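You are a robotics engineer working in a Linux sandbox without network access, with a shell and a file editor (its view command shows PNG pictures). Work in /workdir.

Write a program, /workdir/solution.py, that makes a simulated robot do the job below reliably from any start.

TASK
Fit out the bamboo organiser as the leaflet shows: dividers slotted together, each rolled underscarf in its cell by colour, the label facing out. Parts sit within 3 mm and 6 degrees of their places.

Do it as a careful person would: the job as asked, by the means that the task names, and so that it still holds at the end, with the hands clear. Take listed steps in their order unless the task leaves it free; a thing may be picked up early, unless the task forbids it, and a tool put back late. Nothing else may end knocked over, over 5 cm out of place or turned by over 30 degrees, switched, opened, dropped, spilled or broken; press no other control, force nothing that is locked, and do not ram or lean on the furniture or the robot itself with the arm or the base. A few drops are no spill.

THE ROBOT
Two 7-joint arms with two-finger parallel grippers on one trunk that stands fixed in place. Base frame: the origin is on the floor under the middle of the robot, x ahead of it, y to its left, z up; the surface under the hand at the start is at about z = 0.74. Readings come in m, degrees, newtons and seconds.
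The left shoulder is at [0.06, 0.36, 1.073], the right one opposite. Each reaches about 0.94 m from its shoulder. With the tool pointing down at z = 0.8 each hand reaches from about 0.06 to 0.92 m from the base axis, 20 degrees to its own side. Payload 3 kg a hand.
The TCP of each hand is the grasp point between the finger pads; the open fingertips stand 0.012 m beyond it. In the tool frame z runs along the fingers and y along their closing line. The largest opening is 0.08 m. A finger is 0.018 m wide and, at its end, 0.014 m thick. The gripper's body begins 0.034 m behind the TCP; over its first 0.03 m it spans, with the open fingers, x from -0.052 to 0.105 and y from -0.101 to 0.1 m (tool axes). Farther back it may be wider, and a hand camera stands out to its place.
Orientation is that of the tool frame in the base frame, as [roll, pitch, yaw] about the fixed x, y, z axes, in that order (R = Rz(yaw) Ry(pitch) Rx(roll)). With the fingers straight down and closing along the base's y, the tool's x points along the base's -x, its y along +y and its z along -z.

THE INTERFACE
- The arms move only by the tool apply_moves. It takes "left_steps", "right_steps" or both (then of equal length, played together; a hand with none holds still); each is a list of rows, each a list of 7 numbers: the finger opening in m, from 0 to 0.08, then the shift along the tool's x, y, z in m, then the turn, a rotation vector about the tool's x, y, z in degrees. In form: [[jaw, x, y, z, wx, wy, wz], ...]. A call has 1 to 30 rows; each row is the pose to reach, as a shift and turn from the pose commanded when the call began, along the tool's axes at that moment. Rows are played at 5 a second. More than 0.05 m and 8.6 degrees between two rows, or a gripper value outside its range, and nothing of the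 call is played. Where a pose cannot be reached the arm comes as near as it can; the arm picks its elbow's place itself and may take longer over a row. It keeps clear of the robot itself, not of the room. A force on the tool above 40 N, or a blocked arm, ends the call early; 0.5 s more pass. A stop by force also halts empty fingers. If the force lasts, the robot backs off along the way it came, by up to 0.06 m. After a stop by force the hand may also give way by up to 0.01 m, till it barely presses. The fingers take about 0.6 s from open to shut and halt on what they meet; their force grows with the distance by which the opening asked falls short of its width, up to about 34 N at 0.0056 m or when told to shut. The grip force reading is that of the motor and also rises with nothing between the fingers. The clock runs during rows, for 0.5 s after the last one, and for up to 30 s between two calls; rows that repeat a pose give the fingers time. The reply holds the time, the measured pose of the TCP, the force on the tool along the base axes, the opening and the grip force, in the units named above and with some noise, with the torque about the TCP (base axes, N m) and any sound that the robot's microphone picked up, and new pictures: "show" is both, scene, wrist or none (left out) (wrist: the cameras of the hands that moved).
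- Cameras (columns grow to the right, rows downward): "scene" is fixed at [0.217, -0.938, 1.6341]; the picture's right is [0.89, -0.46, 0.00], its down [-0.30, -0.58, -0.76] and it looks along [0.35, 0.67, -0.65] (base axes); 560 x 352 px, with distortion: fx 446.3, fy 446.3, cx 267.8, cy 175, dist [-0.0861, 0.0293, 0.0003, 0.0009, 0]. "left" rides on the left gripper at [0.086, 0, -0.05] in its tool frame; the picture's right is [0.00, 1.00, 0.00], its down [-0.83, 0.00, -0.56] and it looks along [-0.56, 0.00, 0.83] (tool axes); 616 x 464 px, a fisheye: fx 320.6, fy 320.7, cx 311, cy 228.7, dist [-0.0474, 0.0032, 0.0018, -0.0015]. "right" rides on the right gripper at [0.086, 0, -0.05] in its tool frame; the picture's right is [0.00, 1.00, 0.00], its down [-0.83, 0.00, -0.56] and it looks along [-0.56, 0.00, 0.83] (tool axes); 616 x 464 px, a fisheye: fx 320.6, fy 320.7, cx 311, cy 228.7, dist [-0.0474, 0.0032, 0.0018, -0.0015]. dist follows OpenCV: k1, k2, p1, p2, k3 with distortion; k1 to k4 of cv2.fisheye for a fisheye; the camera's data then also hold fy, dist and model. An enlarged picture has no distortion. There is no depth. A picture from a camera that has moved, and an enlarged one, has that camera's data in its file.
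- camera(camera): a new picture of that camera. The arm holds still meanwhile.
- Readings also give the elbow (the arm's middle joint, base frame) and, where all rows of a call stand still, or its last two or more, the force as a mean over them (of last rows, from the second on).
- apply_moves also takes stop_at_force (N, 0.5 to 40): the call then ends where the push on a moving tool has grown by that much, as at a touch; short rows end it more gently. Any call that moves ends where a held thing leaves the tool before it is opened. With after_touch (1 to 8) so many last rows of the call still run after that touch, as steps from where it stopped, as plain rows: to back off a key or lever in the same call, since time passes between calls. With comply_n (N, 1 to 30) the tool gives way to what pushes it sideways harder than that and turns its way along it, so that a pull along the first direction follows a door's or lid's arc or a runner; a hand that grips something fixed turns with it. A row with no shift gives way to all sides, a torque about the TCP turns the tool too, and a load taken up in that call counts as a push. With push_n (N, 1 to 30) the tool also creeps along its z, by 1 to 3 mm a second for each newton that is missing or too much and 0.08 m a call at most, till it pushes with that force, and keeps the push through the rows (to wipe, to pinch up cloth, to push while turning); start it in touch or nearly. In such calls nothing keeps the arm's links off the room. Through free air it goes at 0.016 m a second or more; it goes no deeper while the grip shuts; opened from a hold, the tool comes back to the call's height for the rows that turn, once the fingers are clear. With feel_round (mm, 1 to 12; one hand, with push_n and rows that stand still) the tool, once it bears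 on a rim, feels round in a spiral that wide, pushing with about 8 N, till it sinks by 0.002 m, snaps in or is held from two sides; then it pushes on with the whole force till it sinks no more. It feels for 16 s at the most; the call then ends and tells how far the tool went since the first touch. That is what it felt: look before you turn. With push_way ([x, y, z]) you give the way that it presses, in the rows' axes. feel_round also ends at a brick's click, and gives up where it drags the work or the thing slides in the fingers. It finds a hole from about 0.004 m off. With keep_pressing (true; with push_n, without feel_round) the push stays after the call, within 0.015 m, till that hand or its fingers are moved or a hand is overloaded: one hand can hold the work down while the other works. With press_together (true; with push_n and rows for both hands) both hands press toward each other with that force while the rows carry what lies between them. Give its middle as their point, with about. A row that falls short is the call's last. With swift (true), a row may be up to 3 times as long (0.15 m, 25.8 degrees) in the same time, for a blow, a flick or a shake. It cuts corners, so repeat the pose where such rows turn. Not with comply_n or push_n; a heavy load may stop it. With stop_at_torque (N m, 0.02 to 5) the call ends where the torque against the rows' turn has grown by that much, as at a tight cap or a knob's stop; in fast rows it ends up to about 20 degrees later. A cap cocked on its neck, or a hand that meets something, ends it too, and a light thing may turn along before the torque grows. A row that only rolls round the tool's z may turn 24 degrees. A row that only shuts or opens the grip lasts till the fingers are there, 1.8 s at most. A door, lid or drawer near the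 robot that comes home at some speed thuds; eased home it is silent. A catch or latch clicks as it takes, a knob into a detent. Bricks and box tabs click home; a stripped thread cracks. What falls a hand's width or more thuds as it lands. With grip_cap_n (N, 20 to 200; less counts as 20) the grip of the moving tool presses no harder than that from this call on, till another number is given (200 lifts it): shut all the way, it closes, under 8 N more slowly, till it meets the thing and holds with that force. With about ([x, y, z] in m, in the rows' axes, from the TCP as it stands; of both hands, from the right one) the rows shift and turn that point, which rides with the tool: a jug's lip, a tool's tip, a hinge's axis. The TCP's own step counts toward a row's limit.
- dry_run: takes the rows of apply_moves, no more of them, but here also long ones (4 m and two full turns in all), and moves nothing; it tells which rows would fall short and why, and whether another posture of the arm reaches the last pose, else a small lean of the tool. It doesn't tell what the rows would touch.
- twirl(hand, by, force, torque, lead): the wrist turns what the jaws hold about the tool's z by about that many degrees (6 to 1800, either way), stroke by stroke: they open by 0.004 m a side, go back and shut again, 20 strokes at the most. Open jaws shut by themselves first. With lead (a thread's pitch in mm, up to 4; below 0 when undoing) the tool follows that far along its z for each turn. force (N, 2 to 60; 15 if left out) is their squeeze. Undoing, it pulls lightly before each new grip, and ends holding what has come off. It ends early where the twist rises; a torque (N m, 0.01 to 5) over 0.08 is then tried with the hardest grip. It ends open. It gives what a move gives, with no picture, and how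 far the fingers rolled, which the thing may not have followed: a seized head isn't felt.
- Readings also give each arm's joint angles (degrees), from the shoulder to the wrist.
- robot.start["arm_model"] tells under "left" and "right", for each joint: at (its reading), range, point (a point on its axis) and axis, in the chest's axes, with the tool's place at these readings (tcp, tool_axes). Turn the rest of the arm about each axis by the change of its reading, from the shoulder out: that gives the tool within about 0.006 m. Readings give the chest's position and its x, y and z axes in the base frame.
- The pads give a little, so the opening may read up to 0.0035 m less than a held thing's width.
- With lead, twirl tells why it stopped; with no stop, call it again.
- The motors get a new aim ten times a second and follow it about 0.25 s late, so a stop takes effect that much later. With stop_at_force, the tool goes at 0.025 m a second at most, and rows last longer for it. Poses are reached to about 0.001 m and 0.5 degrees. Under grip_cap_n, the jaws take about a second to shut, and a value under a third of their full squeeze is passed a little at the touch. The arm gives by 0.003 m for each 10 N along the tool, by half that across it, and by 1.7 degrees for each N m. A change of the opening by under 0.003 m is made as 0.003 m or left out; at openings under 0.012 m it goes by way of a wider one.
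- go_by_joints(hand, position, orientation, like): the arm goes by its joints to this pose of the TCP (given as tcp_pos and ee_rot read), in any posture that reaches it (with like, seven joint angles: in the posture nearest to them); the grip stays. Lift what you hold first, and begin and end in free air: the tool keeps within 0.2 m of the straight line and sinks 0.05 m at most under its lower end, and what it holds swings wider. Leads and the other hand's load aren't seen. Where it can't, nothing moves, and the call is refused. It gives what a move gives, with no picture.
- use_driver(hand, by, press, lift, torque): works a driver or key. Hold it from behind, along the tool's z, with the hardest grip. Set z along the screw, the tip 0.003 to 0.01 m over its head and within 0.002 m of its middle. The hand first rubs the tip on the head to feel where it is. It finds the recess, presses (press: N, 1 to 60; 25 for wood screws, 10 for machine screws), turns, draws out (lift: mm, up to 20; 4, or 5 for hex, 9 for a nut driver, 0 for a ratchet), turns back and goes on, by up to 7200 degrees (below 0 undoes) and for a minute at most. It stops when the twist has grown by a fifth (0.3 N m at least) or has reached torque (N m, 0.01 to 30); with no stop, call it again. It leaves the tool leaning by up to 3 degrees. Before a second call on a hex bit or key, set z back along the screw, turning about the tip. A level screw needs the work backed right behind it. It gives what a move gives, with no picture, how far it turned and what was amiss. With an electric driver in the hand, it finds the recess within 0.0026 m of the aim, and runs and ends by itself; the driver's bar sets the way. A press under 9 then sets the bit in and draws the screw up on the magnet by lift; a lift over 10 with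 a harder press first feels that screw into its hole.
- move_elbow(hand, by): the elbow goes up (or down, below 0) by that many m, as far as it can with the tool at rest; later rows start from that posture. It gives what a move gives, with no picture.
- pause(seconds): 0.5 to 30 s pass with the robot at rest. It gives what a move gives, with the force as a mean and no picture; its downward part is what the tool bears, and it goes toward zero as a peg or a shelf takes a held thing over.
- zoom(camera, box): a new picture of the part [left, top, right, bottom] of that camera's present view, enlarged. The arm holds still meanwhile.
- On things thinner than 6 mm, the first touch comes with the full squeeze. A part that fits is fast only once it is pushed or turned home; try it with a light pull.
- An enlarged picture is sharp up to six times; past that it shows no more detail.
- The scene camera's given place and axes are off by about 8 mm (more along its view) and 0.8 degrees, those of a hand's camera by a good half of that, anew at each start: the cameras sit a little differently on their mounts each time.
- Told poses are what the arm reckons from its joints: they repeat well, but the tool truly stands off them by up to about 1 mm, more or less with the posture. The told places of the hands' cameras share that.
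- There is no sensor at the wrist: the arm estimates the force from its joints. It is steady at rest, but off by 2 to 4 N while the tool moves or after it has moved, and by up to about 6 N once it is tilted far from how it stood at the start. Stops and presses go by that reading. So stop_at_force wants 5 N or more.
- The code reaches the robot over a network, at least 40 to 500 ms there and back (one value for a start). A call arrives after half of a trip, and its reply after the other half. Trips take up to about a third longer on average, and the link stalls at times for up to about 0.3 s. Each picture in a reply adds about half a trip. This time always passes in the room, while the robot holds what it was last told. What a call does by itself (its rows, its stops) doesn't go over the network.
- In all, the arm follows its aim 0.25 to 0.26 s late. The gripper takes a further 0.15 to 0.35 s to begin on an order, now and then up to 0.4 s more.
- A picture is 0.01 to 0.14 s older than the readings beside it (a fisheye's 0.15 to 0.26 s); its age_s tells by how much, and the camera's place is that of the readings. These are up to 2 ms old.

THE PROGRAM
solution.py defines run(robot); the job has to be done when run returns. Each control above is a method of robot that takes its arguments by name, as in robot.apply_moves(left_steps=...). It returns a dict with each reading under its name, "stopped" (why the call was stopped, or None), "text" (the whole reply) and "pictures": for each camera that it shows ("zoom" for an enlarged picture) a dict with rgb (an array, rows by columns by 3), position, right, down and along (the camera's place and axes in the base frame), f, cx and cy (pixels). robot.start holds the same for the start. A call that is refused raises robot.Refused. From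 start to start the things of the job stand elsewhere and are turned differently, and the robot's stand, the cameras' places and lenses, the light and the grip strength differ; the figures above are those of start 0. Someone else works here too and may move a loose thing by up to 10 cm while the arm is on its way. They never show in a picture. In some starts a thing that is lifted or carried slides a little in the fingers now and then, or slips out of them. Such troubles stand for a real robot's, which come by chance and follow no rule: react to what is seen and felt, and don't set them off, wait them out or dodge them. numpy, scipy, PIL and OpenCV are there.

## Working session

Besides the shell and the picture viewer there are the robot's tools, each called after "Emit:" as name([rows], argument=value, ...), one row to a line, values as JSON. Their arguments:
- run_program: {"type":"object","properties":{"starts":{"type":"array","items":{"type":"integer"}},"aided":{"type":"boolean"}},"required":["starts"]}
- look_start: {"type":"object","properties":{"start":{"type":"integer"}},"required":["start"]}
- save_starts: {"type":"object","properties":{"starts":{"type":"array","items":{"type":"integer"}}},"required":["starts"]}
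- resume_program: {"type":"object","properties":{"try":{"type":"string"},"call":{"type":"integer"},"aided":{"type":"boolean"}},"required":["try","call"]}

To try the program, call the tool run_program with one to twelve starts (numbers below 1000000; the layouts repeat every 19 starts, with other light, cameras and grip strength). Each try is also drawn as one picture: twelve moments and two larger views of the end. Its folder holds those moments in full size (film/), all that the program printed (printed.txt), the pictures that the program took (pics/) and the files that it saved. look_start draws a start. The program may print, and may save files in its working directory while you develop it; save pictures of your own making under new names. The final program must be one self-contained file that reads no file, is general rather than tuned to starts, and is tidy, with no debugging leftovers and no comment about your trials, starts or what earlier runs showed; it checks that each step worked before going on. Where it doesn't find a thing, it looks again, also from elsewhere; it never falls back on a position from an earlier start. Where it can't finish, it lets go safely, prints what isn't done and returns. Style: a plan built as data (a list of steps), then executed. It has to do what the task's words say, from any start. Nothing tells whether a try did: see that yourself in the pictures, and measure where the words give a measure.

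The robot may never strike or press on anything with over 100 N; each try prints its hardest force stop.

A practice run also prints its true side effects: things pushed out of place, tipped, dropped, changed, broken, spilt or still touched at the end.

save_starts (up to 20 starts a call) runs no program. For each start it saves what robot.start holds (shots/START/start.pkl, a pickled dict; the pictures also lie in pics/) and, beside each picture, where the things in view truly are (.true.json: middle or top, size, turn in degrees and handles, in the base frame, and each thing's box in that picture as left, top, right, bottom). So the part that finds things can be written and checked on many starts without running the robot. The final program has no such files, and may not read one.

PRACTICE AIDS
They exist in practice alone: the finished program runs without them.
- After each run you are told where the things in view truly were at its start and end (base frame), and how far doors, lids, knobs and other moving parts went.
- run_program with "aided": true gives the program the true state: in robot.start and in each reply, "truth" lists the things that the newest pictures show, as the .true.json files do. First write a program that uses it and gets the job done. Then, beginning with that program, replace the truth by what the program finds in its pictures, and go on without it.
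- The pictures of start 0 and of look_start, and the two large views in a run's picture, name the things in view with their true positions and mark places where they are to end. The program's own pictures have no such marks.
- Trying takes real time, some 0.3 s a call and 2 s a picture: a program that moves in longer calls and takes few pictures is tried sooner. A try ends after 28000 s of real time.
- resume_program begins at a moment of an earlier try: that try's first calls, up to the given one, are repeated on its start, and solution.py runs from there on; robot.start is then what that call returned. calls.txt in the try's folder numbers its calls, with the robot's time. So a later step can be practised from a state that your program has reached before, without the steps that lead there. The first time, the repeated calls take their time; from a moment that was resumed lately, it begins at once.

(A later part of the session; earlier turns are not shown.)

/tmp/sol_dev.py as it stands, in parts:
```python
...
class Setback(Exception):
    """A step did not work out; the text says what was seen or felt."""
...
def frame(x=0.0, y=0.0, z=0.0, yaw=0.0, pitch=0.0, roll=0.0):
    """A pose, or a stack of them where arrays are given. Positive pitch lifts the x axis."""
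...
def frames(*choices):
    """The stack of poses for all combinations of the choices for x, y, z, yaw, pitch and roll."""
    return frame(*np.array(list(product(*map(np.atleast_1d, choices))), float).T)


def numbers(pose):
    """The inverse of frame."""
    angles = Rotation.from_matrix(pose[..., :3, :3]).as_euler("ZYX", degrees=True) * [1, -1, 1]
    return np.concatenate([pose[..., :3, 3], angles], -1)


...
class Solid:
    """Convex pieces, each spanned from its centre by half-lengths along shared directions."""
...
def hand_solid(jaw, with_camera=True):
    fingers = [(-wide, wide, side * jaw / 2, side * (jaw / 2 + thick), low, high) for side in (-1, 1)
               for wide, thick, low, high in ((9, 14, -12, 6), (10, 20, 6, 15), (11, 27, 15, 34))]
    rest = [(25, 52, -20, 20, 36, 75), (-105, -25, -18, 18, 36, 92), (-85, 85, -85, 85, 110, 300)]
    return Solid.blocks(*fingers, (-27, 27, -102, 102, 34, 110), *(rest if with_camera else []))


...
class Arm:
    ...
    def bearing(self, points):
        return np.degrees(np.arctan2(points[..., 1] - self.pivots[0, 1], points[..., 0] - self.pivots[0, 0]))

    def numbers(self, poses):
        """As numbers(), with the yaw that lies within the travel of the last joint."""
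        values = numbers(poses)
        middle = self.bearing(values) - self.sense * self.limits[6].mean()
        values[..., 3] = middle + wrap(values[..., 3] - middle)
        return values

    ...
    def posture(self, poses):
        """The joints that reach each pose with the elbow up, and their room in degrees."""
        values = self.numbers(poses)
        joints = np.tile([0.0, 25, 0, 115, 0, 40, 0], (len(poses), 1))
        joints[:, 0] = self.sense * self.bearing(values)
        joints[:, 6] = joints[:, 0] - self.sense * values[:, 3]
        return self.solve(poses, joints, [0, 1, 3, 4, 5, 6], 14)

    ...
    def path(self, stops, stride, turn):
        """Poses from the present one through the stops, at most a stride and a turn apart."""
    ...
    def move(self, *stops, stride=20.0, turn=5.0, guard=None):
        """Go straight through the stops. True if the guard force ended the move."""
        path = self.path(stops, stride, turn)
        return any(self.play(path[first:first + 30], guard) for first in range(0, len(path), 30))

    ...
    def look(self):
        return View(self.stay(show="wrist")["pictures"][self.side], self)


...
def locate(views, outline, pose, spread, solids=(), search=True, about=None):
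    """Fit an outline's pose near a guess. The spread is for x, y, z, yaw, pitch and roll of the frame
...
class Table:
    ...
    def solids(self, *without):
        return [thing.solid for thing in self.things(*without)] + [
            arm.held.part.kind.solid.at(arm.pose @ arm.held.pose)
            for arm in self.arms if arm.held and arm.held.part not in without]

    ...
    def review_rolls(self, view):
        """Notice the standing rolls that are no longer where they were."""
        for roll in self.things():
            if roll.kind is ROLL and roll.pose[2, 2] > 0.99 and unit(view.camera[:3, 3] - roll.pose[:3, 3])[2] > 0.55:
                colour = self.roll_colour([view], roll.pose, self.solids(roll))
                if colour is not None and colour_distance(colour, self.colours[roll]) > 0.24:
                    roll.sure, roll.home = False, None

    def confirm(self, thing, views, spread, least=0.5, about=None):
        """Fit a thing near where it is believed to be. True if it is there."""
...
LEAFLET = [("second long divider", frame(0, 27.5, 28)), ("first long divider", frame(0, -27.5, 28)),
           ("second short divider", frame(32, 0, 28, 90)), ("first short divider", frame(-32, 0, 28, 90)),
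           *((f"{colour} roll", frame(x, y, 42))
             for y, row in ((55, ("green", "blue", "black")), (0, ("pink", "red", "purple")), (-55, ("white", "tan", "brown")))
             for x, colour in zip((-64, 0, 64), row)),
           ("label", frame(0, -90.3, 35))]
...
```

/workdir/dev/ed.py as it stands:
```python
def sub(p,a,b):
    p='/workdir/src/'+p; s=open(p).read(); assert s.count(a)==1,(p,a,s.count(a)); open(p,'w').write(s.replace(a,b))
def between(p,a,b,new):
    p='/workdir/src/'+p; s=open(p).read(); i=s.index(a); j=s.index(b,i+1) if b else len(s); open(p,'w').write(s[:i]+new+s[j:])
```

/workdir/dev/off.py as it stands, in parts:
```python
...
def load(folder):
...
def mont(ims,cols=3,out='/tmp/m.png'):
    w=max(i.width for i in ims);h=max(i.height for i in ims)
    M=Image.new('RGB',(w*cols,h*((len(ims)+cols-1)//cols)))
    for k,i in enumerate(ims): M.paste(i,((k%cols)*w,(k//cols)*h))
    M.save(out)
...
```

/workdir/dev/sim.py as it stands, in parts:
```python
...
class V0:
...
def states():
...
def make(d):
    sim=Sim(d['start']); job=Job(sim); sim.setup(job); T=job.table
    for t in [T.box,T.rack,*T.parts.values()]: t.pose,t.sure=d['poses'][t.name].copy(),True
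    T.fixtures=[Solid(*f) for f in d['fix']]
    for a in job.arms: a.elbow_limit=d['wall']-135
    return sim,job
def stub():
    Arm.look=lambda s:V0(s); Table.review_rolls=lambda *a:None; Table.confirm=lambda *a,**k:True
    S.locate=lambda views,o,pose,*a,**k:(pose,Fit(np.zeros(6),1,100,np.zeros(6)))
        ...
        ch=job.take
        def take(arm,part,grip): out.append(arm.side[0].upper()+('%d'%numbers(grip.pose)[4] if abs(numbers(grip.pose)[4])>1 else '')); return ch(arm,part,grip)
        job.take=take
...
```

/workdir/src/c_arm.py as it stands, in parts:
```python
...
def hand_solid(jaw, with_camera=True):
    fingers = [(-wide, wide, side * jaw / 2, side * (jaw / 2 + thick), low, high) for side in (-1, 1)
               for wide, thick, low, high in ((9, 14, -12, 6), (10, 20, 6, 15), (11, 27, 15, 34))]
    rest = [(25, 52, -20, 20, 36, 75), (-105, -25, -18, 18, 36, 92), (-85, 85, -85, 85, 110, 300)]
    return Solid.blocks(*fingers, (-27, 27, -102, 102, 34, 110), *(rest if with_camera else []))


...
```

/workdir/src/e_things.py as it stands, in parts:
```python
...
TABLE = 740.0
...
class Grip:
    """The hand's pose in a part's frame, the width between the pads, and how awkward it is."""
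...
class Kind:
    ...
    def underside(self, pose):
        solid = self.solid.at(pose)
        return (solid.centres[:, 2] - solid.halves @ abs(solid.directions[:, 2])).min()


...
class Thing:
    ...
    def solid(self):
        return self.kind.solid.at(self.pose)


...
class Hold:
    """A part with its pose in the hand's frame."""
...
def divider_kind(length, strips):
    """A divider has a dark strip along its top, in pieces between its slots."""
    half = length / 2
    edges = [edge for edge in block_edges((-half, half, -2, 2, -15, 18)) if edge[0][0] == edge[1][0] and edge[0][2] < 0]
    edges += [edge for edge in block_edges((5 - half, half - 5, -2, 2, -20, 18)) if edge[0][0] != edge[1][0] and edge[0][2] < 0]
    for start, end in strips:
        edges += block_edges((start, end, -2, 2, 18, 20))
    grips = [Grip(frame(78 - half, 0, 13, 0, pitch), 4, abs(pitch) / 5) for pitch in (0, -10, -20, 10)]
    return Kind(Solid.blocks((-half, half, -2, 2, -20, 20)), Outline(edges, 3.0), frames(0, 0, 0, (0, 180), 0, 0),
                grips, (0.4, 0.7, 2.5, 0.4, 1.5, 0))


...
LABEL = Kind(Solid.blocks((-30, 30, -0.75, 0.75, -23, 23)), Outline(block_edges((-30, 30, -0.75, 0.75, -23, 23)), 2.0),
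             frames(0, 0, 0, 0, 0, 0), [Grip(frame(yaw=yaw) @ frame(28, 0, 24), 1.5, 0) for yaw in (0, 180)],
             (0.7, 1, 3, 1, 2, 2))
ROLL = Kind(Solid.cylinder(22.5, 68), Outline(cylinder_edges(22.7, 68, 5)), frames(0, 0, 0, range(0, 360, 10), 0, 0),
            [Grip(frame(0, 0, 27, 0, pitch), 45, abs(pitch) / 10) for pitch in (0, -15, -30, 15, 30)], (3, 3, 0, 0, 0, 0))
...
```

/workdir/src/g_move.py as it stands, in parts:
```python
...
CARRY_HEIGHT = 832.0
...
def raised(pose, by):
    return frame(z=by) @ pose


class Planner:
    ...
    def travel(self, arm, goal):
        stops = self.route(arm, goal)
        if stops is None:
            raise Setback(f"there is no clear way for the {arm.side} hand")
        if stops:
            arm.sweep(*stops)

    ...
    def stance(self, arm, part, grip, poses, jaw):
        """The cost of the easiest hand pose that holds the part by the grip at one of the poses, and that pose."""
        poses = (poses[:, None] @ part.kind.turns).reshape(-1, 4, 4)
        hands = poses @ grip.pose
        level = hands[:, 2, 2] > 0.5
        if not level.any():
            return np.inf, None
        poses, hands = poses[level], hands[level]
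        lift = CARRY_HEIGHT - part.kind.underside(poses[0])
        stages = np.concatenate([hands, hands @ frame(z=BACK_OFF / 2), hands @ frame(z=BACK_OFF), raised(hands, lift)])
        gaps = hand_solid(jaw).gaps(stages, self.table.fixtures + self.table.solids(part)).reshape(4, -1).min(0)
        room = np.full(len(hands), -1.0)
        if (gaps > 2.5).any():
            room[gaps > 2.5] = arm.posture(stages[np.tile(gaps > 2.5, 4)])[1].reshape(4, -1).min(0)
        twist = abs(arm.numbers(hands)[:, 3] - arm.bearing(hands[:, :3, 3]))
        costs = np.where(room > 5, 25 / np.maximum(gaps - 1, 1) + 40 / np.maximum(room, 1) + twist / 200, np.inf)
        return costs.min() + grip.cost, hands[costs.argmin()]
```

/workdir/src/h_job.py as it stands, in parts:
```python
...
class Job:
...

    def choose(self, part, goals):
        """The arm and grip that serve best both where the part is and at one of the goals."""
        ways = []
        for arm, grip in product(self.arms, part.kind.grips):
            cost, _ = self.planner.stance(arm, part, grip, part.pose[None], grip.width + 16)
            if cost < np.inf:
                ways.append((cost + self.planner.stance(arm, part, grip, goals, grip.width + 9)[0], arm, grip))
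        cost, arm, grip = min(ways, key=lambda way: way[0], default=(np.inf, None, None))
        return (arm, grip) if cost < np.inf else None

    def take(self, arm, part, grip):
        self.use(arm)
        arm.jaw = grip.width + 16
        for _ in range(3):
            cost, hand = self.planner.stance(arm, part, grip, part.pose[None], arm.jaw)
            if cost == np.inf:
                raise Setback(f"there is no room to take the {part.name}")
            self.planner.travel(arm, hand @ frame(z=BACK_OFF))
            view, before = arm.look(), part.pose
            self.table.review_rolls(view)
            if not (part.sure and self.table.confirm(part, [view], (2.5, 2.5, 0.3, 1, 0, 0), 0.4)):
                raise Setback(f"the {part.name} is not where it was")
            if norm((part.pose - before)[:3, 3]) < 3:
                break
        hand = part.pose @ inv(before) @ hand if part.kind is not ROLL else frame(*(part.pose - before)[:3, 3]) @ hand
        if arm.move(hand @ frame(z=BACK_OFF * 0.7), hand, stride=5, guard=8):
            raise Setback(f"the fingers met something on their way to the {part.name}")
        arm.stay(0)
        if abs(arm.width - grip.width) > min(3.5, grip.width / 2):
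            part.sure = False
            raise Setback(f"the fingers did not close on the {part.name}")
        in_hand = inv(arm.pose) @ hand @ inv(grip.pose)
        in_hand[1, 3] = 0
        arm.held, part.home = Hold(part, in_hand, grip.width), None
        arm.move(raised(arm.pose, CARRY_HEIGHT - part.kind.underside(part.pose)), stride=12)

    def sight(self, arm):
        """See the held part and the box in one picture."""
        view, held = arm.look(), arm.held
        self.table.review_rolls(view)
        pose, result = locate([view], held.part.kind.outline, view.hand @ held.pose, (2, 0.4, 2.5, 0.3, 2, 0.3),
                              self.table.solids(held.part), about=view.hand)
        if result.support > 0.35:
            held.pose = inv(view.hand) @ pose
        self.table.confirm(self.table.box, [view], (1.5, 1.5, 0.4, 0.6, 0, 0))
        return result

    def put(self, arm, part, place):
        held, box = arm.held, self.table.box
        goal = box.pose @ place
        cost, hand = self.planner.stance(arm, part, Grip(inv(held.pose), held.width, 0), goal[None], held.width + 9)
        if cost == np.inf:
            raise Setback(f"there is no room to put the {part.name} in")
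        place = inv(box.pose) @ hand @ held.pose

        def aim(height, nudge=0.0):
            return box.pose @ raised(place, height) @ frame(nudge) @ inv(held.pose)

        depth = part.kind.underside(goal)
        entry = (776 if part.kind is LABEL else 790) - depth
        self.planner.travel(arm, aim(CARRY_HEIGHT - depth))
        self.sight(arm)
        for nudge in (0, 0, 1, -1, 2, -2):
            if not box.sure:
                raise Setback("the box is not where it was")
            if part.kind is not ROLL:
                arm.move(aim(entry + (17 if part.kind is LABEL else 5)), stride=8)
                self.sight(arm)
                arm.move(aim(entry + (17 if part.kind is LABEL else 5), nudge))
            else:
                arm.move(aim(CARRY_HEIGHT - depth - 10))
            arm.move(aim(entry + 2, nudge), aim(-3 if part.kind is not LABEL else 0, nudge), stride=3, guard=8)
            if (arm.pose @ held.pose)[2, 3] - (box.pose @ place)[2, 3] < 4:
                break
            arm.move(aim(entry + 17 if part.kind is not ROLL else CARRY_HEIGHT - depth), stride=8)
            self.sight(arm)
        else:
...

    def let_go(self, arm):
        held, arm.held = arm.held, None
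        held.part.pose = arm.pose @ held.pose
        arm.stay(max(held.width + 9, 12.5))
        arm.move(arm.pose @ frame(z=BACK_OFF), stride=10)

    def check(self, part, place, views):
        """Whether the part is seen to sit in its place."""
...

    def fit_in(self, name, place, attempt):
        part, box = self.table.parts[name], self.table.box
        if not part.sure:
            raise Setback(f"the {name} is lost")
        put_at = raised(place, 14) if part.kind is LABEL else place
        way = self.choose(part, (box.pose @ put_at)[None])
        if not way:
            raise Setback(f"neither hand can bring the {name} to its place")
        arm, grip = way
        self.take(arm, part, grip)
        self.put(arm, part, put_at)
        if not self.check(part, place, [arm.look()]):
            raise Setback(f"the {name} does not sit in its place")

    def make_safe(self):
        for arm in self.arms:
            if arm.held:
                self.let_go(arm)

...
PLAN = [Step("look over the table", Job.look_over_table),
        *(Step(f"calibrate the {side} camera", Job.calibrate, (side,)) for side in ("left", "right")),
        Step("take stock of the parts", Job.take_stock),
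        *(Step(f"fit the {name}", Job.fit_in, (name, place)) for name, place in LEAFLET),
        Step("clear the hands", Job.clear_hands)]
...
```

View /workdir/start0/pics/000_scene.png

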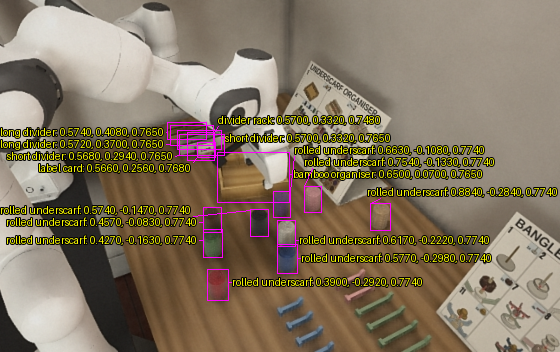

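View /workdir/runs/012_start0/film.png

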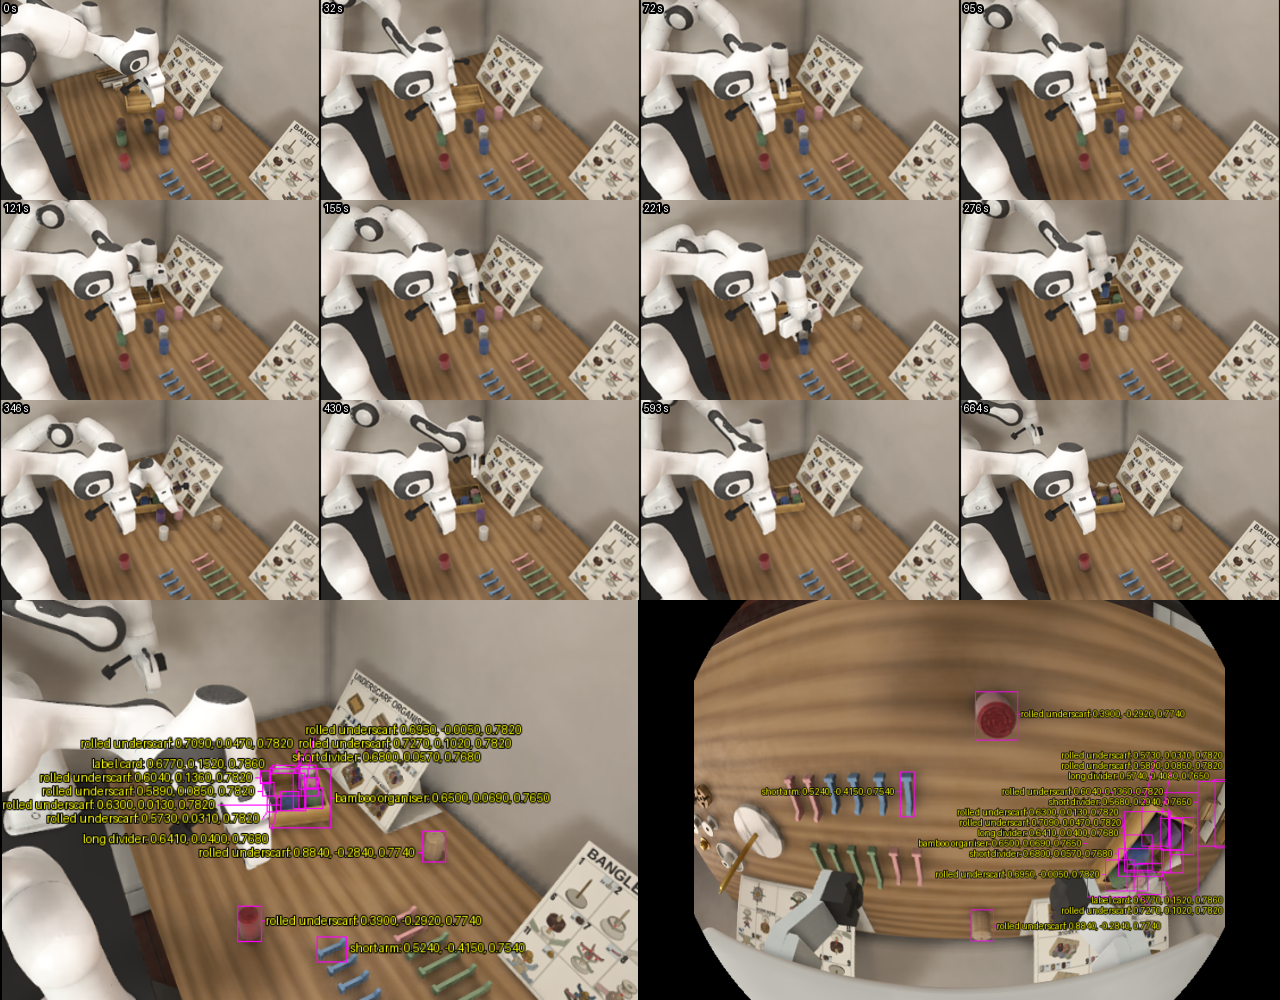

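```bash
cd /workdir && cat runs/012_start0/printed.txt; ls runs/012_start3; cat runs/012_start3/printed.txt; python - <<'E'
import pickle
L=pickle.load(open('runs/012_start0/log.pkl','rb'))
for t in L[0][2]['truth']: print(t)
print(L[5][2]['text'])
print(L[5][2].keys())
E
```

```text
calibrate the right camera: the left arm has no room to go on
calibrate the right camera: the left arm has no room to go on
fit the second long divider: the second long divider does not sit in its place
fit the first long divider: neither hand can bring the first long divider to its place
fit the first long divider: neither hand can bring the first long divider to its place
fit the second short divider: neither hand can bring the second short divider to its place
fit the second short divider: neither hand can bring the second short divider to its place
fit the green roll: the green roll does not go in
fit the green roll: the green roll is not where it was
fit the blue roll: the blue roll does not go in
fit the blue roll: the blue roll is not where it was
fit the pink roll: the pink roll does not go in
fit the pink roll: the pink roll is not where it was
fit the red roll: neither hand can bring the red roll to its place
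fit the red roll: neither hand can bring the red roll to its place
fit the tan roll: neither hand can bring the tan roll to its place
fit the tan roll: neither hand can bring the tan roll to its place
fit the brown roll: the brown roll does not go in
fit the brown roll: the brown roll is not where it was
fit the label: the label does not go in
fit the label: the fingers did not close on the label
calls.txt
film
film.png
log.pkl
pics
printed.txt
solution.py
look over the table: the left arm has no room to go on
look over the table: the left arm has no room to go on
Traceback (most recent call last):
  File "solution.py", line 1135, in run
    try: _run(robot)
         ~~~~^^^^^^^
  File "solution.py", line 1114, in run
    step.action(job, *step.arguments, attempt)
    ~~~~~~~~~~~^^^^^^^^^^^^^^^^^^^^^^^^^^^^^^^
  File "solution.py", line 952, in calibrate
    middle, yaw = transform(box.pose, [0, 0, 50]), numbers(box.pose)[3] + 25 * attempt
                  ~~~~~~~~~^^^^^^^^^^^^^^^^^^^^^^
  File "solution.py", line 49, in transform
    return np.asarray(points, float) @ np.swapaxes(pose[..., :3, :3], -1, -2) + (
                                                   ~~~~^^^^^^^^^^^^^
TypeError: 'NoneType' object is not subscriptable
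{'name': 'bamboo organiser', 'centre': [0.65, 0.07, 0.765], 'size': [0.204, 0.182, 0.05], 'yaw': 163.0, 'tilt': 0, 'foot_top_z': [0.74, 0.79]}
{'name': 'long divider', 'centre': [0.574, 0.408, 0.765], 'size': [0.187, 0.004, 0.04], 'yaw': -3.0, 'tilt': 0, 'foot_top_z': [0.745, 0.785]}
{'name': 'short divider', 'centre': [0.57, 0.332, 0.765], 'size': [0.16, 0.004, 0.04], 'yaw': -3.0, 'tilt': 0, 'foot_top_z': [0.745, 0.785]}
{'name': 'long divider', 'centre': [0.572, 0.37, 0.765], 'size': [0.187, 0.004, 0.04], 'yaw': -3.0, 'tilt': 0, 'foot_top_z': [0.745, 0.785]}
{'name': 'short divider', 'centre': [0.568, 0.294, 0.765], 'size': [0.16, 0.004, 0.04], 'yaw': -3.0, 'tilt': 0, 'foot_top_z': [0.745, 0.785]}
{'name': 'label card', 'centre': [0.566, 0.256, 0.768], 'size': [0.06, 0.002, 0.046], 'yaw': -3.0, 'tilt': 0, 'foot_top_z': [0.745, 0.791]}
{'name': 'rolled underscarf', 'centre': [0.617, -0.222, 0.774], 'size': [0.046, 0.045, 0.068], 'yaw': 69.0, 'tilt': 0, 'foot_top_z': [0.74, 0.808]}
{'name': 'rolled underscarf', 'centre': [0.884, -0.284, 0.774], 'size': [0.046, 0.045, 0.068], 'yaw': -144.0, 'tilt': 0, 'foot_top_z': [0.74, 0.808]}
{'name': 'rolled underscarf', 'centre': [0.457, -0.083, 0.774], 'size': [0.046, 0.045, 0.068], 'yaw': -155.0, 'tilt': 0, 'foot_top_z': [0.74, 0.808]}
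{'name': 'rolled underscarf', 'centre': [0.754, -0.133, 0.774], 'size': [0.046, 0.045, 0.068], 'yaw': -22.0, 'tilt': 0, 'foot_top_z': [0.74, 0.808]}
{'name': 'rolled underscarf', 'centre': [0.39, -0.292, 0.774], 'size': [0.046, 0.045, 0.068], 'yaw': 158.0, 'tilt': 0, 'foot_top_z': [0.74, 0.808]}
{'name': 'rolled underscarf', 'centre': [0.663, -0.108, 0.774], 'size': [0.046, 0.045, 0.068], 'yaw': -28.0, 'tilt': 0, 'foot_top_z': [0.74, 0.808]}
{'name': 'rolled underscarf', 'centre': [0.427, -0.163, 0.774], 'size': [0.046, 0.045, 0.068], 'yaw': -180.0, 'tilt': 0, 'foot_top_z': [0.74, 0.808]}
{'name': 'rolled underscarf', 'centre': [0.577, -0.298, 0.774], 'size': [0.046, 0.045, 0.068], 'yaw': 164.0, 'tilt': 0, 'foot_top_z': [0.74, 0.808]}
{'name': 'rolled underscarf', 'centre': [0.574, -0.147, 0.774], 'size': [0.046, 0.045, 0.068], 'yaw': 79.0, 'tilt': 0, 'foot_top_z': [0.74, 0.808]}
{'name': 'divider rack', 'centre': [0.57, 0.332, 0.748], 'size': [0.184, 0.05, 0.017], 'yaw': -93.0, 'tilt': 0, 'foot_top_z': [0.74, 0.757]}
clock: 6.9
left_tcp_pos: [0.38, 0.3345, 1.05]
left_ee_rot: [180.0, 0.0, -180.0]
left_force: [0.2, 0.5, -0.3]
left_mean force: [0.07, 0.38, -0.13]
left_ft_torque: [0.0, 0.16, 0.14]
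left_width: 0.08
left_gripper_force: 0.0
left_joint angles: [5.4, -40.9, -0.8, 159.1, -0.6, 61.8, 5.1]
left_elbow: [-0.084, 0.3751, 1.3659]
right_tcp_pos: [0.68, -0.261, 1.024]
right_ee_rot: [-180.0, 0.2, -179.9]
right_force: [-2.4, -1.6, -0.9]
right_mean force: [-2.22, -1.44, -1.16]
right_ft_torque: [0.26, -0.14, -0.11]
right_width: 0.08
right_gripper_force: 0.1
right_joint angles: [7.1, 16.0, 2.1, 104.5, -0.7, 59.4, 9.5]
right_elbow: [0.2239, -0.336, 1.354]
right joints allow a turn about the tool's z of: [110.0, -220.0]
chest position: [0.0, 0.0001, 1.0731]
chest axes: [[1.0, 0.0, 0.0], [0.0, 1.0, 0.0], [0.0, 0.0, 1.0]]
dict_keys(['stopped', 'text', 'clock', 'left_tcp_pos', 'left_ee_rot', 'left_force', 'left_mean force', 'left_ft_torque', 'left_width', 'left_gripper_force', 'left_joint angles', 'left_elbow', 'right_tcp_pos', 'right_ee_rot', 'right_force', 'right_mean force', 'right_ft_torque', 'right_width', 'right_gripper_force', 'right_joint angles', 'right_elbow', "right joints allow a turn about the tool's z of", 'chest position', 'chest axes', 'truth', 'pictures'])
```

```bash
cd /workdir && cat dev/ed.py && python - <<'E'
import sys; sys.path.insert(0,'dev')
from ed import *
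sub('src/e_things.py',"frame(78 - half, 0, 13, 0, pitch)","frame(78 - half, 0, 15, 0, pitch)")
sub('src/e_things.py',"frame(28, 0, 24), 1.5, 0)","frame(29.5, 0, 24), 1.5, 0)")
E
python - <<'E'
import sys; sys.path.insert(0,'/workdir/dev')
from off import *
link,A,V,truth=load('/workdir/runs/012_start0')
ims=[Image.fromarray((u.rgb*1.3).clip(0,255).astype(np.uint8)) for u in V['left'] if u.i in (26,31,33,59,61,272,274,276,278)]
print([u.i for u in V['left']])
mont(ims[:6],3)
E
```

```text
def sub(p,a,b):
    p='/workdir/src/'+p; s=open(p).read(); assert s.count(a)==1,(p,a,s.count(a)); open(p,'w').write(s.replace(a,b))
def between(p,a,b,new):
    p='/workdir/src/'+p; s=open(p).read(); i=s.index(a); j=s.index(b,i+1) if b else len(s); open(p,'w').write(s[:i]+new+s[j:])
[0, 12, 14, 16, 18, 20, 22, 26, 31, 33, 38, 40, 45, 47, 52, 54, 59, 61, 66, 68, 70, 75, 79, 83, 87, 91, 95, 99, 103, 105, 107, 112, 116, 120, 124, 128, 132, 136, 140, 142, 144, 149, 153, 158, 160, 162, 167, 171, 175, 179, 183, 187, 191, 195, 197, 199, 204, 208, 213, 215, 217, 222, 227, 229, 231, 236, 240, 244, 248, 252, 256, 260, 264, 266, 272, 274, 278, 280, 284, 286, 290, 292, 296, 298, 302, 304, 308, 313]Traceback (most recent call last):
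  File "<stdin>", line 3, in <module>
  File "/workdir/dev/ed.py", line 2, in sub
    p='/workdir/src/'+p; s=open(p).read(); assert s.count(a)==1,(p,a,s.count(a)); open(p,'w').write(s.replace(a,b))
                           ~~~~^^^
FileNotFoundError: [Errno 2] No such file or directory: '/workdir/src/src/e_things.py'
```

View /tmp/m.png

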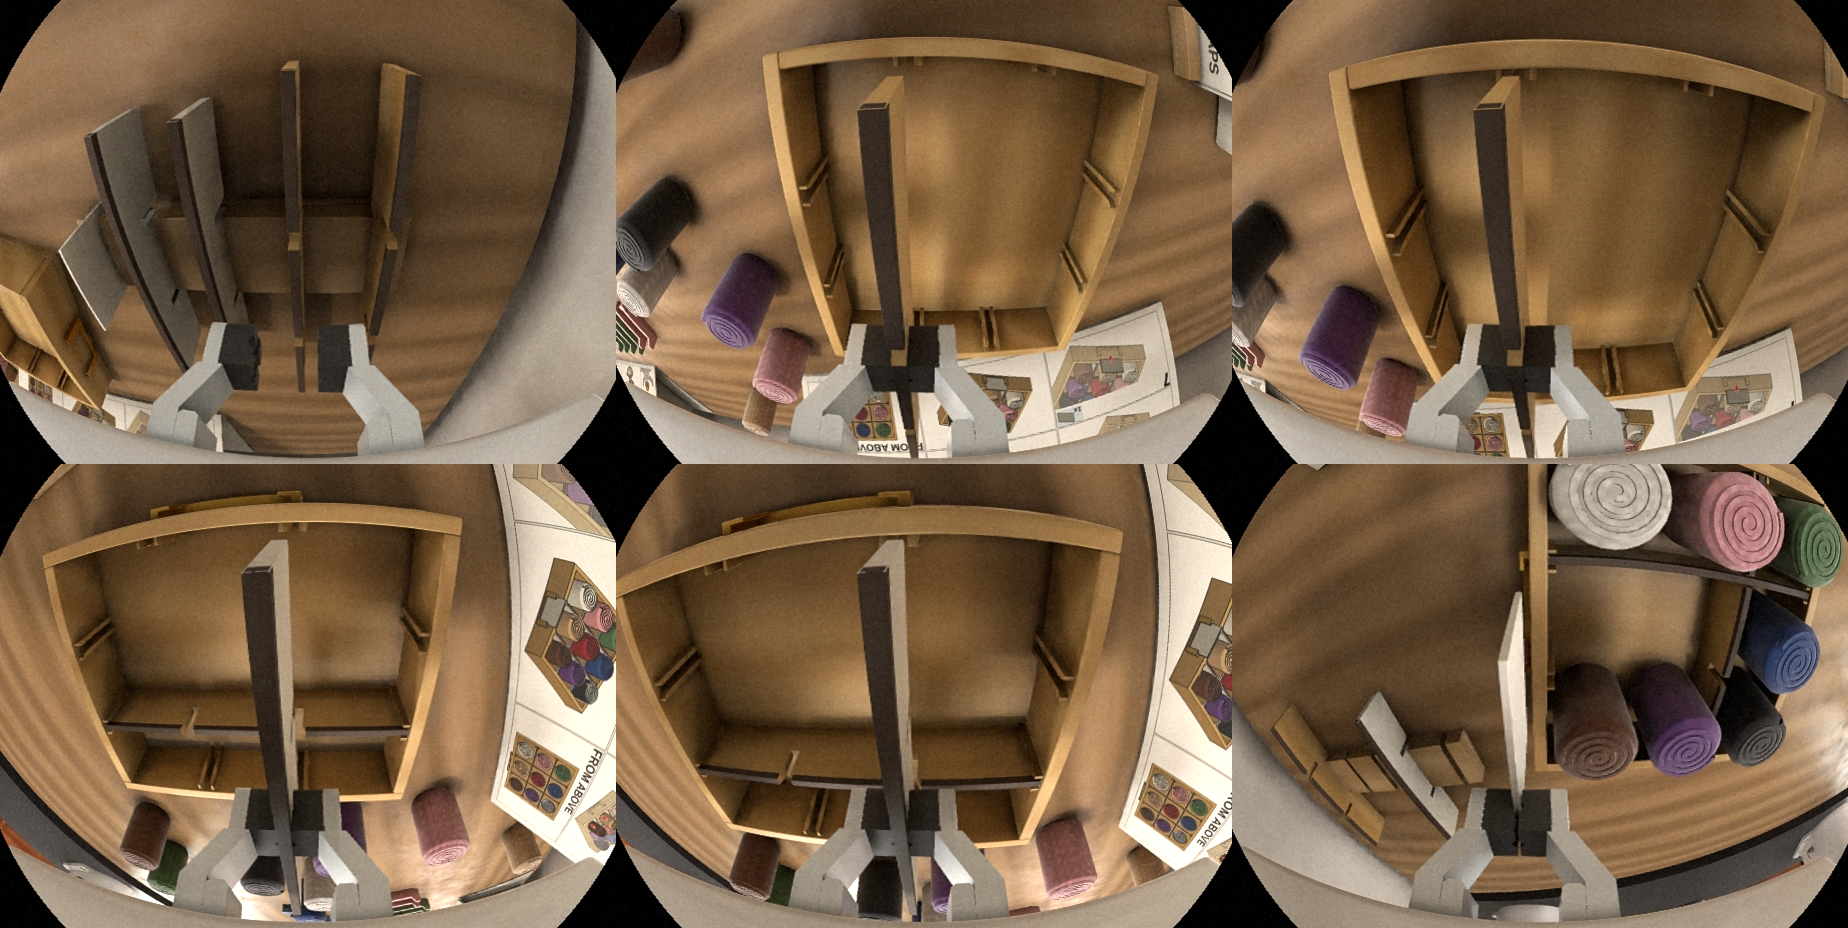

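```bash
cd /workdir && python - <<'E'
import sys; sys.path.insert(0,'dev')
from ed import *
sub('e_things.py',"frame(78 - half, 0, 13, 0, pitch)","frame(78 - half, 0, 15, 0, pitch)")
sub('e_things.py',"frame(28, 0, 24), 1.5, 0)","frame(29.5, 0, 24), 1.5, 0)")
between('g_move.py',"        room = np.full(len(hands), -1.0)",None,'''        across = -hands[:, 1, 3] * np.sign(arm.rest[1, 3])
        room, fits = np.full(len(hands), -1.0), (gaps > 2) & (across < 260)
        if fits.any():
            room[fits] = arm.posture(stages[np.tile(fits, 4)])[1].reshape(4, -1).min(0)
        twist = abs(arm.numbers(hands)[:, 3] - arm.bearing(hands[:, :3, 3]))
        costs = 25 / np.maximum(gaps - 1, 1) + 40 / np.maximum(room, 1) + twist / 200 + np.maximum(across - 130, 0) / 20
        costs[room <= 5] = np.inf
        return costs.min() + grip.cost, hands[costs.argmin()]

    def way(self, part, start, goals):
        """The arm and grip that serve best both at the start and at one of the goals, or None."""
        ways = []
        for arm, grip in product(self.table.arms, part.kind.grips):
            cost, _ = self.stance(arm, part, grip, start[None], grip.width + 16)
            if cost < np.inf:
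                ways.append((cost + self.stance(arm, part, grip, goals, grip.width + 10)[0], arm, grip))
        cost, arm, grip = min(ways, key=lambda way: way[0], default=(np.inf, None, None))
        return (arm, grip) if cost < np.inf else None

    def free_spots(self, part, turned):
        """Poses for the part on the free table between the arms, the handiest first."""
        poses = frames(range(400, 641, 40), range(-200, 281, 40), TABLE - part.kind.underside(turned), 0, 0, 0) @ turned
        gaps = part.kind.solid.gaps(poses, self.table.fixtures[1:] + self.table.solids(part), 70)
        order = np.argsort(norm(poses[:, :2, 3] - [480, 0], axis=1) / 6 - gaps)
        return poses[order[gaps[order] > 25]]


''')
between('h_job.py',"    def choose(self","    def take(self","")
between('h_job.py',"    def sight(self","    def let_go(self",'''    def sight(self, arm):
        """See the held part and the box in one picture."""
        view, held = arm.look(), arm.held
        self.table.review_rolls(view)
        if held.part.kind is ROLL:
            pose, result = locate([view], ROLL.outline, view.hand @ held.pose, (2, 0.4, 2.5, 0, 2, 0.3),
                                  self.table.solids(held.part), about=view.hand)
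            if result.support > 0.35:
                held.pose = inv(view.hand) @ pose
        self.table.confirm(self.table.box, [view], (1.5, 1.5, 0.4, 0.6, 0, 0))

    def stance_for_load(self, arm, goals):
        held = arm.held
        cost, hand = self.planner.stance(arm, held.part, Grip(inv(held.pose), held.width, 0), goals, held.width + 10)
        if cost == np.inf:
            raise Setback(f"there is no room to put the {held.part.name} down")
        return hand

    def set_down(self, arm, goals):
        hand, held = self.stance_for_load(arm, goals), arm.held
        self.planner.travel(arm, raised(hand, CARRY_HEIGHT - held.part.kind.underside(hand @ held.pose)))
        self.sight(arm)
        arm.move(raised(hand, 15), stride=10, guard=8) or arm.move(raised(hand, -4), stride=3, guard=6)
        self.let_go(arm)

    def put(self, arm, part, place):
        held, box = arm.held, self.table.box
        goal = box.pose @ place
        place = inv(box.pose) @ self.stance_for_load(arm, goal[None]) @ held.pose

        def aim(height, nudge=0.0, aside=0.0):
            return box.pose @ raised(place, height) @ frame(nudge, aside) @ inv(held.pose)

        depth = part.kind.underside(goal)
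        rim = TABLE + 50 - depth
        hover = CARRY_HEIGHT - depth - 10 if part.kind is ROLL else rim + 5
        self.planner.travel(arm, aim(CARRY_HEIGHT - depth))
        self.sight(arm)
        for nudge in (0, 0, 1, -1, 2, -2):
            if not box.sure:
                raise Setback("the box is not where it was")
            if part.kind is not ROLL:
                arm.move(aim(hover), stride=8)
                self.sight(arm)
            if part.kind is LABEL:
                arm.move(aim(hover, nudge, -2), aim(rim - 4, nudge, -2), aim(rim - 8, nudge, 0.5), aim(0, nudge, 0.5), stride=2, guard=7)
            else:
                arm.move(aim(hover, nudge), aim(-3, nudge), stride=3, guard=8)
            if (arm.pose @ held.pose)[2, 3] - (box.pose @ place)[2, 3] < 4:
                break
            arm.look()
            arm.move(aim(hover), stride=8)
            self.sight(arm)
        else:
            raise Setback(f"the {part.name} does not go in")
        self.let_go(arm)
        part.home = box

''')
sub('h_job.py',"max(held.width + 9, 12.5)","max(held.width + 9, 12.2)")
between('h_job.py',"    def fit_in(self","    def make_safe",'''    def relay(self, part, goal):
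        """Bring the part to a spot from which a hand can take it to the goal."""
        for spot in self.planner.free_spots(part, frame())[:12] if part.kind is ROLL else []:
            way = self.planner.way(part, part.pose, spot[None])
            if way and self.planner.way(part, spot, goal[None]):
                self.take(part, *way)
                return self.set_down(way[0], spot[None])
        raise Setback(f"neither hand can bring the {part.name} to its place")

    def fit_in(self, name, place, attempt):
        part, box = self.table.parts[name], self.table.box
        if not part.sure:
            raise Setback(f"the {name} is lost")
        put_at = raised(place, 14) if part.kind is LABEL else place
        while not (way := self.planner.way(part, part.pose, (box.pose @ put_at)[None])):
            self.relay(part, box.pose @ put_at)
        self.take(part, *way)
        self.put(way[0], part, put_at)
        if not self.check(part, place, [way[0].look()]):
            raise Setback(f"the {name} does not sit in its place")

''')
sub('h_job.py',"def take(self, arm, part, grip)","def take(self, part, arm, grip)")
E
sed -i 's/def take(arm,part,grip)/def take(part,arm,grip)/; s/return ch(arm,part,grip)/return ch(part,arm,grip)/' dev/sim.py
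cat > dev/wrap.py <<'E'


# ======== development wrapper
import pickle, time, traceback, base64, builtins
JOB=[None]; RESUME=None
def snap(job):
    if job is None or not hasattr(job,'table'): return None
    T=job.table
    return dict(arms={a.side:(a.mount,a.tint,a.elbow_limit,a.jaw,a.held and (a.held.part.name,a.held.pose.copy(),a.held.width)) for a in job.arms},
        things={t.name:(t.pose,t.sure,t.home and t.home.name) for t in [T.box,T.rack,*T.parts.values()]},
        fix=[(f.centres,f.halves,f.directions) for f in T.fixtures], step=STEP[0])
def restore(job,s):
    T=job.table; by={t.name:t for t in [T.box,T.rack,*T.parts.values()]}
    for n,(p,su,h) in s['things'].items(): by[n].pose,by[n].sure,by[n].home=p,su,by.get(h)
    T.fixtures=[Solid(*f) for f in s['fix']]
    for a in job.arms:
        a.mount,a.tint,a.elbow_limit,a.jaw,h=s['arms'][a.side]
        a.held=h and Hold(by[h[0]],h[1],h[2])
STEP=[None]
class Log:
    def __init__(s, robot):
        s.robot=robot; s.start=robot.start; s.Refused=robot.Refused; s.log=[('start',{},robot.start,None)]
    def __getattr__(s, name):
        def f(**kw):
            st=snap(JOB[0])
            try: r=getattr(s.robot,name)(**kw)
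            except s.Refused as e: s.log.append((name,kw,{'refused':str(e)},st)); raise
            s.log.append((name,kw,r,st)); return r
        return f
_init=Job.__init__
def _new_init(self,robot):
    if RESUME and not robot.start.get('pictures',{}).get('left') or RESUME and not robot.start['pictures'].get('right') or RESUME and 'arm_model' not in robot.start:
        robot.start={**RESUME['start'],**robot.start,'pictures':RESUME['start']['pictures']}
    _init(self,robot); JOB[0]=self
    if RESUME: restore(self,RESUME['state']); self.views=[]
Job.__init__=_new_init
def _traced(step):
    act=step.action
    def f(*a,**k):
        STEP[0]=step.name; return act(*a,**k)
    step.action=f
for _s in PLAN: _traced(_s)
_run=run
def run(robot):
    robot=Log(robot); global print
    print=lambda *a,**k: builtins.print('#%d'%(len(robot.log)-1),*a,**k)
    if RESUME: del PLAN[:[s.name for s in PLAN].index(RESUME['state']['step'])]
    t0=time.time()
    try: _run(robot)
    finally:
        print('cpu',round(time.process_time()),'real',round(time.time()-t0))
        pickle.dump(robot.log,open('log.pkl','wb'))
E
time python dev/sim.py
```

```text
38 L L L L R R R R R R R-15 [fit the tan roll: neither hand can bring the tan roll to its place] L L calls 114 gj 3 elbow -138 5
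39 L L L L R R R-15 L R R R R R L calls 124 gj 2 elbow -170 5
40 L L L L L R L R L R R14 L R R L L calls 145 gj 2 elbow -195 7
41 L L L L R R R14 R R R R R R L calls 121 gj 0 elbow -169 5
42 L L L L L R L R14 L-15 R14 L L R L L calls 138 gj 2 elbow -188 6
43 L L L L L R14 L29 R R L R R R L calls 126 gj 3 elbow -136 5
44 L L L L R R R R R R R-15 R-15 L L calls 123 gj 2 elbow -170 5
45 L L L L L R R R14 R L R R L L calls 123 gj 0 elbow -230 5
46 L L L L L R-30 L L14 L L L R L L calls 126 gj 3 elbow -244 5
47 L L L L L R R R R R R R29 R L calls 121 gj 0 elbow -172 5
48 L L L L L R14 R L R14 L L R R14 L L calls 134 gj 2 elbow -173 6
49 L L L L R R R R R R R R-15 L L calls 122 gj 1 elbow -139 5
50 L L L L L R R R R R R-15 R-15 L L calls 123 gj 1 elbow -158 5
51 L L L L R R R R R L R R L L calls 123 gj 2 elbow -162 4
54 L [fit the first long divider: neither hand can bring the first long divider to its place] L L L L L R29 L L-30 L R R14 L L calls 124 gj 1 elbow -224 5
56 L L L L L R R R R R R R R L calls 121 gj 0 elbow -168 5
real	1m21.916s
user	1m21.599s
sys	0m0.116s
```

```bash
cd /workdir && cat > dev/s2.py <<'E'
from sim import *
D=states(); stub()
for n,name,k in((54,'first long divider',5),(38,'tan roll',15)):
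    sim,job=make(D[n]); T=job.table
    for step in PLAN[4:k]: step.action(job,*step.arguments,0)
    part=T.parts[name]; goal=T.box.pose@dict(LEAFLET)[name]
    print(n,'box',numbers(T.box.pose),'part',numbers(part.pose),'goal',numbers(goal),[f.centres[0] for f in T.fixtures])
    for arm,g in product(job.arms,part.kind.grips):
        out=[]
        for P,j in((part.pose,16),(goal,10)):
            hands=P@part.kind.turns@g.pose
            gaps=hand_solid(g.width+j).gaps(hands,T.fixtures+T.solids(part)); room=arm.posture(hands)[1]
            out.append((round(job.planner.stance(arm,part,g,P[None],g.width+j)[0],1), (gaps.round(),room.round()) if len(hands)<3 else (gaps.max().round(),room[gaps>2].max(initial=-9).round())))
        print(arm.side,numbers(g.pose)[4].round(),out)
E
python dev/s2.py
```

```text
54 box [684.67 166.52 739.08  25.    -0.     0.  ] part [727.19 509.98 765.   -18.    -0.     0.  ] goal [696.3  141.6  767.08  25.    -0.     0.  ] [array([ 775. , -150. ,  668.5]), array([1084.88,  143.18,  873.89]), array([1083.42, -589.45,  873.89]), array([1309., -150., 1300.]), array([ 750. ,  905.5, 1300. ])]
left -0.0 [(np.float64(inf), (array([-11.,  -1.]), array([54., -1.]))), (np.float64(2.3), (array([19., 19.]), array([56., 52.])))]
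left -10.0 [(np.float64(inf), (array([ -7., -17.]), array([ 50., -10.]))), (np.float64(4.4), (array([19., 19.]), array([53., 54.])))]
left -20.0 [(np.float64(inf), (array([ -5., -31.]), array([ 45., -30.]))), (np.float64(6.8), (array([16., 16.]), array([48., 55.])))]
left 10.0 [(np.float64(inf), (array([-27.,   2.]), array([56.,  4.]))), (np.float64(4.8), (array([14., 14.]), array([57., 49.])))]
right -0.0 [(np.float64(inf), (array([-11.,  -1.]), array([-1., -1.]))), (np.float64(4.7), (array([19., 19.]), array([13., -1.])))]
right -10.0 [(np.float64(inf), (array([ -7., -17.]), array([-1., -1.]))), (np.float64(7.9), (array([19., 19.]), array([-1., 14.])))]
right -20.0 [(np.float64(inf), (array([ -5., -31.]), array([-1., -1.]))), (np.float64(8.7), (array([16., 16.]), array([-1., 32.])))]
right 10.0 [(np.float64(inf), (array([-27.,   2.]), array([-1., -1.]))), (np.float64(5.4), (array([14., 14.]), array([34., -1.])))]
38 box [648.43  67.09 739.35 162.89  -0.     0.  ] part [ 883.67 -285.53  774.      0.     -0.      0.  ] goal [664.61 119.66 781.35 162.89  -0.     0.  ] [array([ 775. , -150. ,  668.5]), array([982.11,  45.22, 873.89]), array([ 983.37, -572.72,  873.89]), array([1259., -150., 1300.]), array([ 750. ,  865.5, 1300. ])]
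left -0.0 [(np.float64(inf), (np.float64(-11.0), np.float64(-9.0))), (np.float64(5.1), (np.float64(7.0), np.float64(60.0)))]
left -15.0 [(np.float64(inf), (np.float64(0.0), np.float64(-9.0))), (np.float64(8.4), (np.float64(5.0), np.float64(61.0)))]
left -30.0 [(np.float64(inf), (np.float64(-0.0), np.float64(-9.0))), (np.float64(13.0), (np.float64(4.0), np.float64(43.0)))]
left 15.0 [(np.float64(inf), (np.float64(1.0), np.float64(-9.0))), (np.float64(8.5), (np.float64(5.0), np.float64(58.0)))]
left 30.0 [(np.float64(inf), (np.float64(-0.0), np.float64(-9.0))), (np.float64(12.0), (np.float64(4.0), np.float64(56.0)))]
right -0.0 [(np.float64(inf), (np.float64(-11.0), np.float64(-9.0))), (np.float64(5.4), (np.float64(7.0), np.float64(32.0)))]
right -15.0 [(np.float64(inf), (np.float64(0.0), np.float64(-9.0))), (np.float64(9.1), (np.float64(5.0), np.float64(37.0)))]
right -30.0 [(np.float64(inf), (np.float64(-0.0), np.float64(-9.0))), (np.float64(inf), (np.float64(4.0), np.float64(-1.0)))]
right 15.0 [(np.float64(inf), (np.float64(1.0), np.float64(-9.0))), (np.float64(inf), (np.float64(5.0), np.float64(4.0)))]
right 30.0 [(np.float64(inf), (np.float64(-0.0), np.float64(-9.0))), (np.float64(inf), (np.float64(4.0), np.float64(-1.0)))]
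```

```bash
cd /workdir && python - <<'E'
import sys; sys.path.insert(0,'dev')
from ed import *
sub('c_arm.py',"(-85, 85, -85, 85, 110, 300)]","(-30, 30, -90, 90, 110, 160), (-56, 56, -56, 56, 110, 300)]")
E
python dev/s2.py | cut -c1-200 | grep -v "^right.*-1., -1" ; python dev/sim.py 38 54
```

```text
54 box [684.67 166.52 739.08  25.    -0.     0.  ] part [727.19 509.98 765.   -18.    -0.     0.  ] goal [696.3  141.6  767.08  25.    -0.     0.  ] [array([ 775. , -150. ,  668.5]), array([1084.88,  
left -0.0 [(np.float64(inf), (array([-9.,  0.]), array([54., -1.]))), (np.float64(2.3), (array([19., 19.]), array([56., 52.])))]
left -10.0 [(np.float64(inf), (array([-7., -5.]), array([ 50., -10.]))), (np.float64(4.4), (array([19., 19.]), array([53., 54.])))]
left -20.0 [(np.float64(inf), (array([ -5., -11.]), array([ 45., -30.]))), (np.float64(6.8), (array([16., 16.]), array([48., 55.])))]
left 10.0 [(np.float64(inf), (array([-15.,   2.]), array([56.,  4.]))), (np.float64(4.8), (array([14., 14.]), array([57., 49.])))]
38 box [648.43  67.09 739.35 162.89  -0.     0.  ] part [ 883.67 -285.53  774.      0.     -0.      0.  ] goal [664.61 119.66 781.35 162.89  -0.     0.  ] [array([ 775. , -150. ,  668.5]), array([982.
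left -0.0 [(np.float64(inf), (np.float64(14.0), np.float64(-1.0))), (np.float64(5.1), (np.float64(7.0), np.float64(60.0)))]
left -15.0 [(np.float64(inf), (np.float64(5.0), np.float64(-1.0))), (np.float64(8.4), (np.float64(5.0), np.float64(61.0)))]
left -30.0 [(np.float64(inf), (np.float64(-0.0), np.float64(-9.0))), (np.float64(13.0), (np.float64(4.0), np.float64(43.0)))]
left 15.0 [(np.float64(inf), (np.float64(9.0), np.float64(-1.0))), (np.float64(8.5), (np.float64(5.0), np.float64(58.0)))]
left 30.0 [(np.float64(inf), (np.float64(-0.0), np.float64(-9.0))), (np.float64(12.0), (np.float64(4.0), np.float64(56.0)))]
right -0.0 [(np.float64(inf), (np.float64(14.0), np.float64(-1.0))), (np.float64(5.4), (np.float64(7.0), np.float64(32.0)))]
right -15.0 [(np.float64(inf), (np.float64(5.0), np.float64(-1.0))), (np.float64(9.1), (np.float64(5.0), np.float64(37.0)))]
right -30.0 [(np.float64(inf), (np.float64(-0.0), np.float64(-9.0))), (np.float64(inf), (np.float64(4.0), np.float64(-1.0)))]
right 15.0 [(np.float64(inf), (np.float64(9.0), np.float64(9.0))), (np.float64(inf), (np.float64(5.0), np.float64(4.0)))]
right 30.0 [(np.float64(inf), (np.float64(-0.0), np.float64(-9.0))), (np.float64(inf), (np.float64(4.0), np.float64(-1.0)))]
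38 L L L L R R R R R R R-15 [fit the tan roll: neither hand can bring the tan roll to its place] L L calls 114 gj 3 elbow -138 5
54 L [fit the first long divider: neither hand can bring the first long divider to its place] L L L L L R29 L L-30 L R R14 L L calls 124 gj 1 elbow -224 5
```

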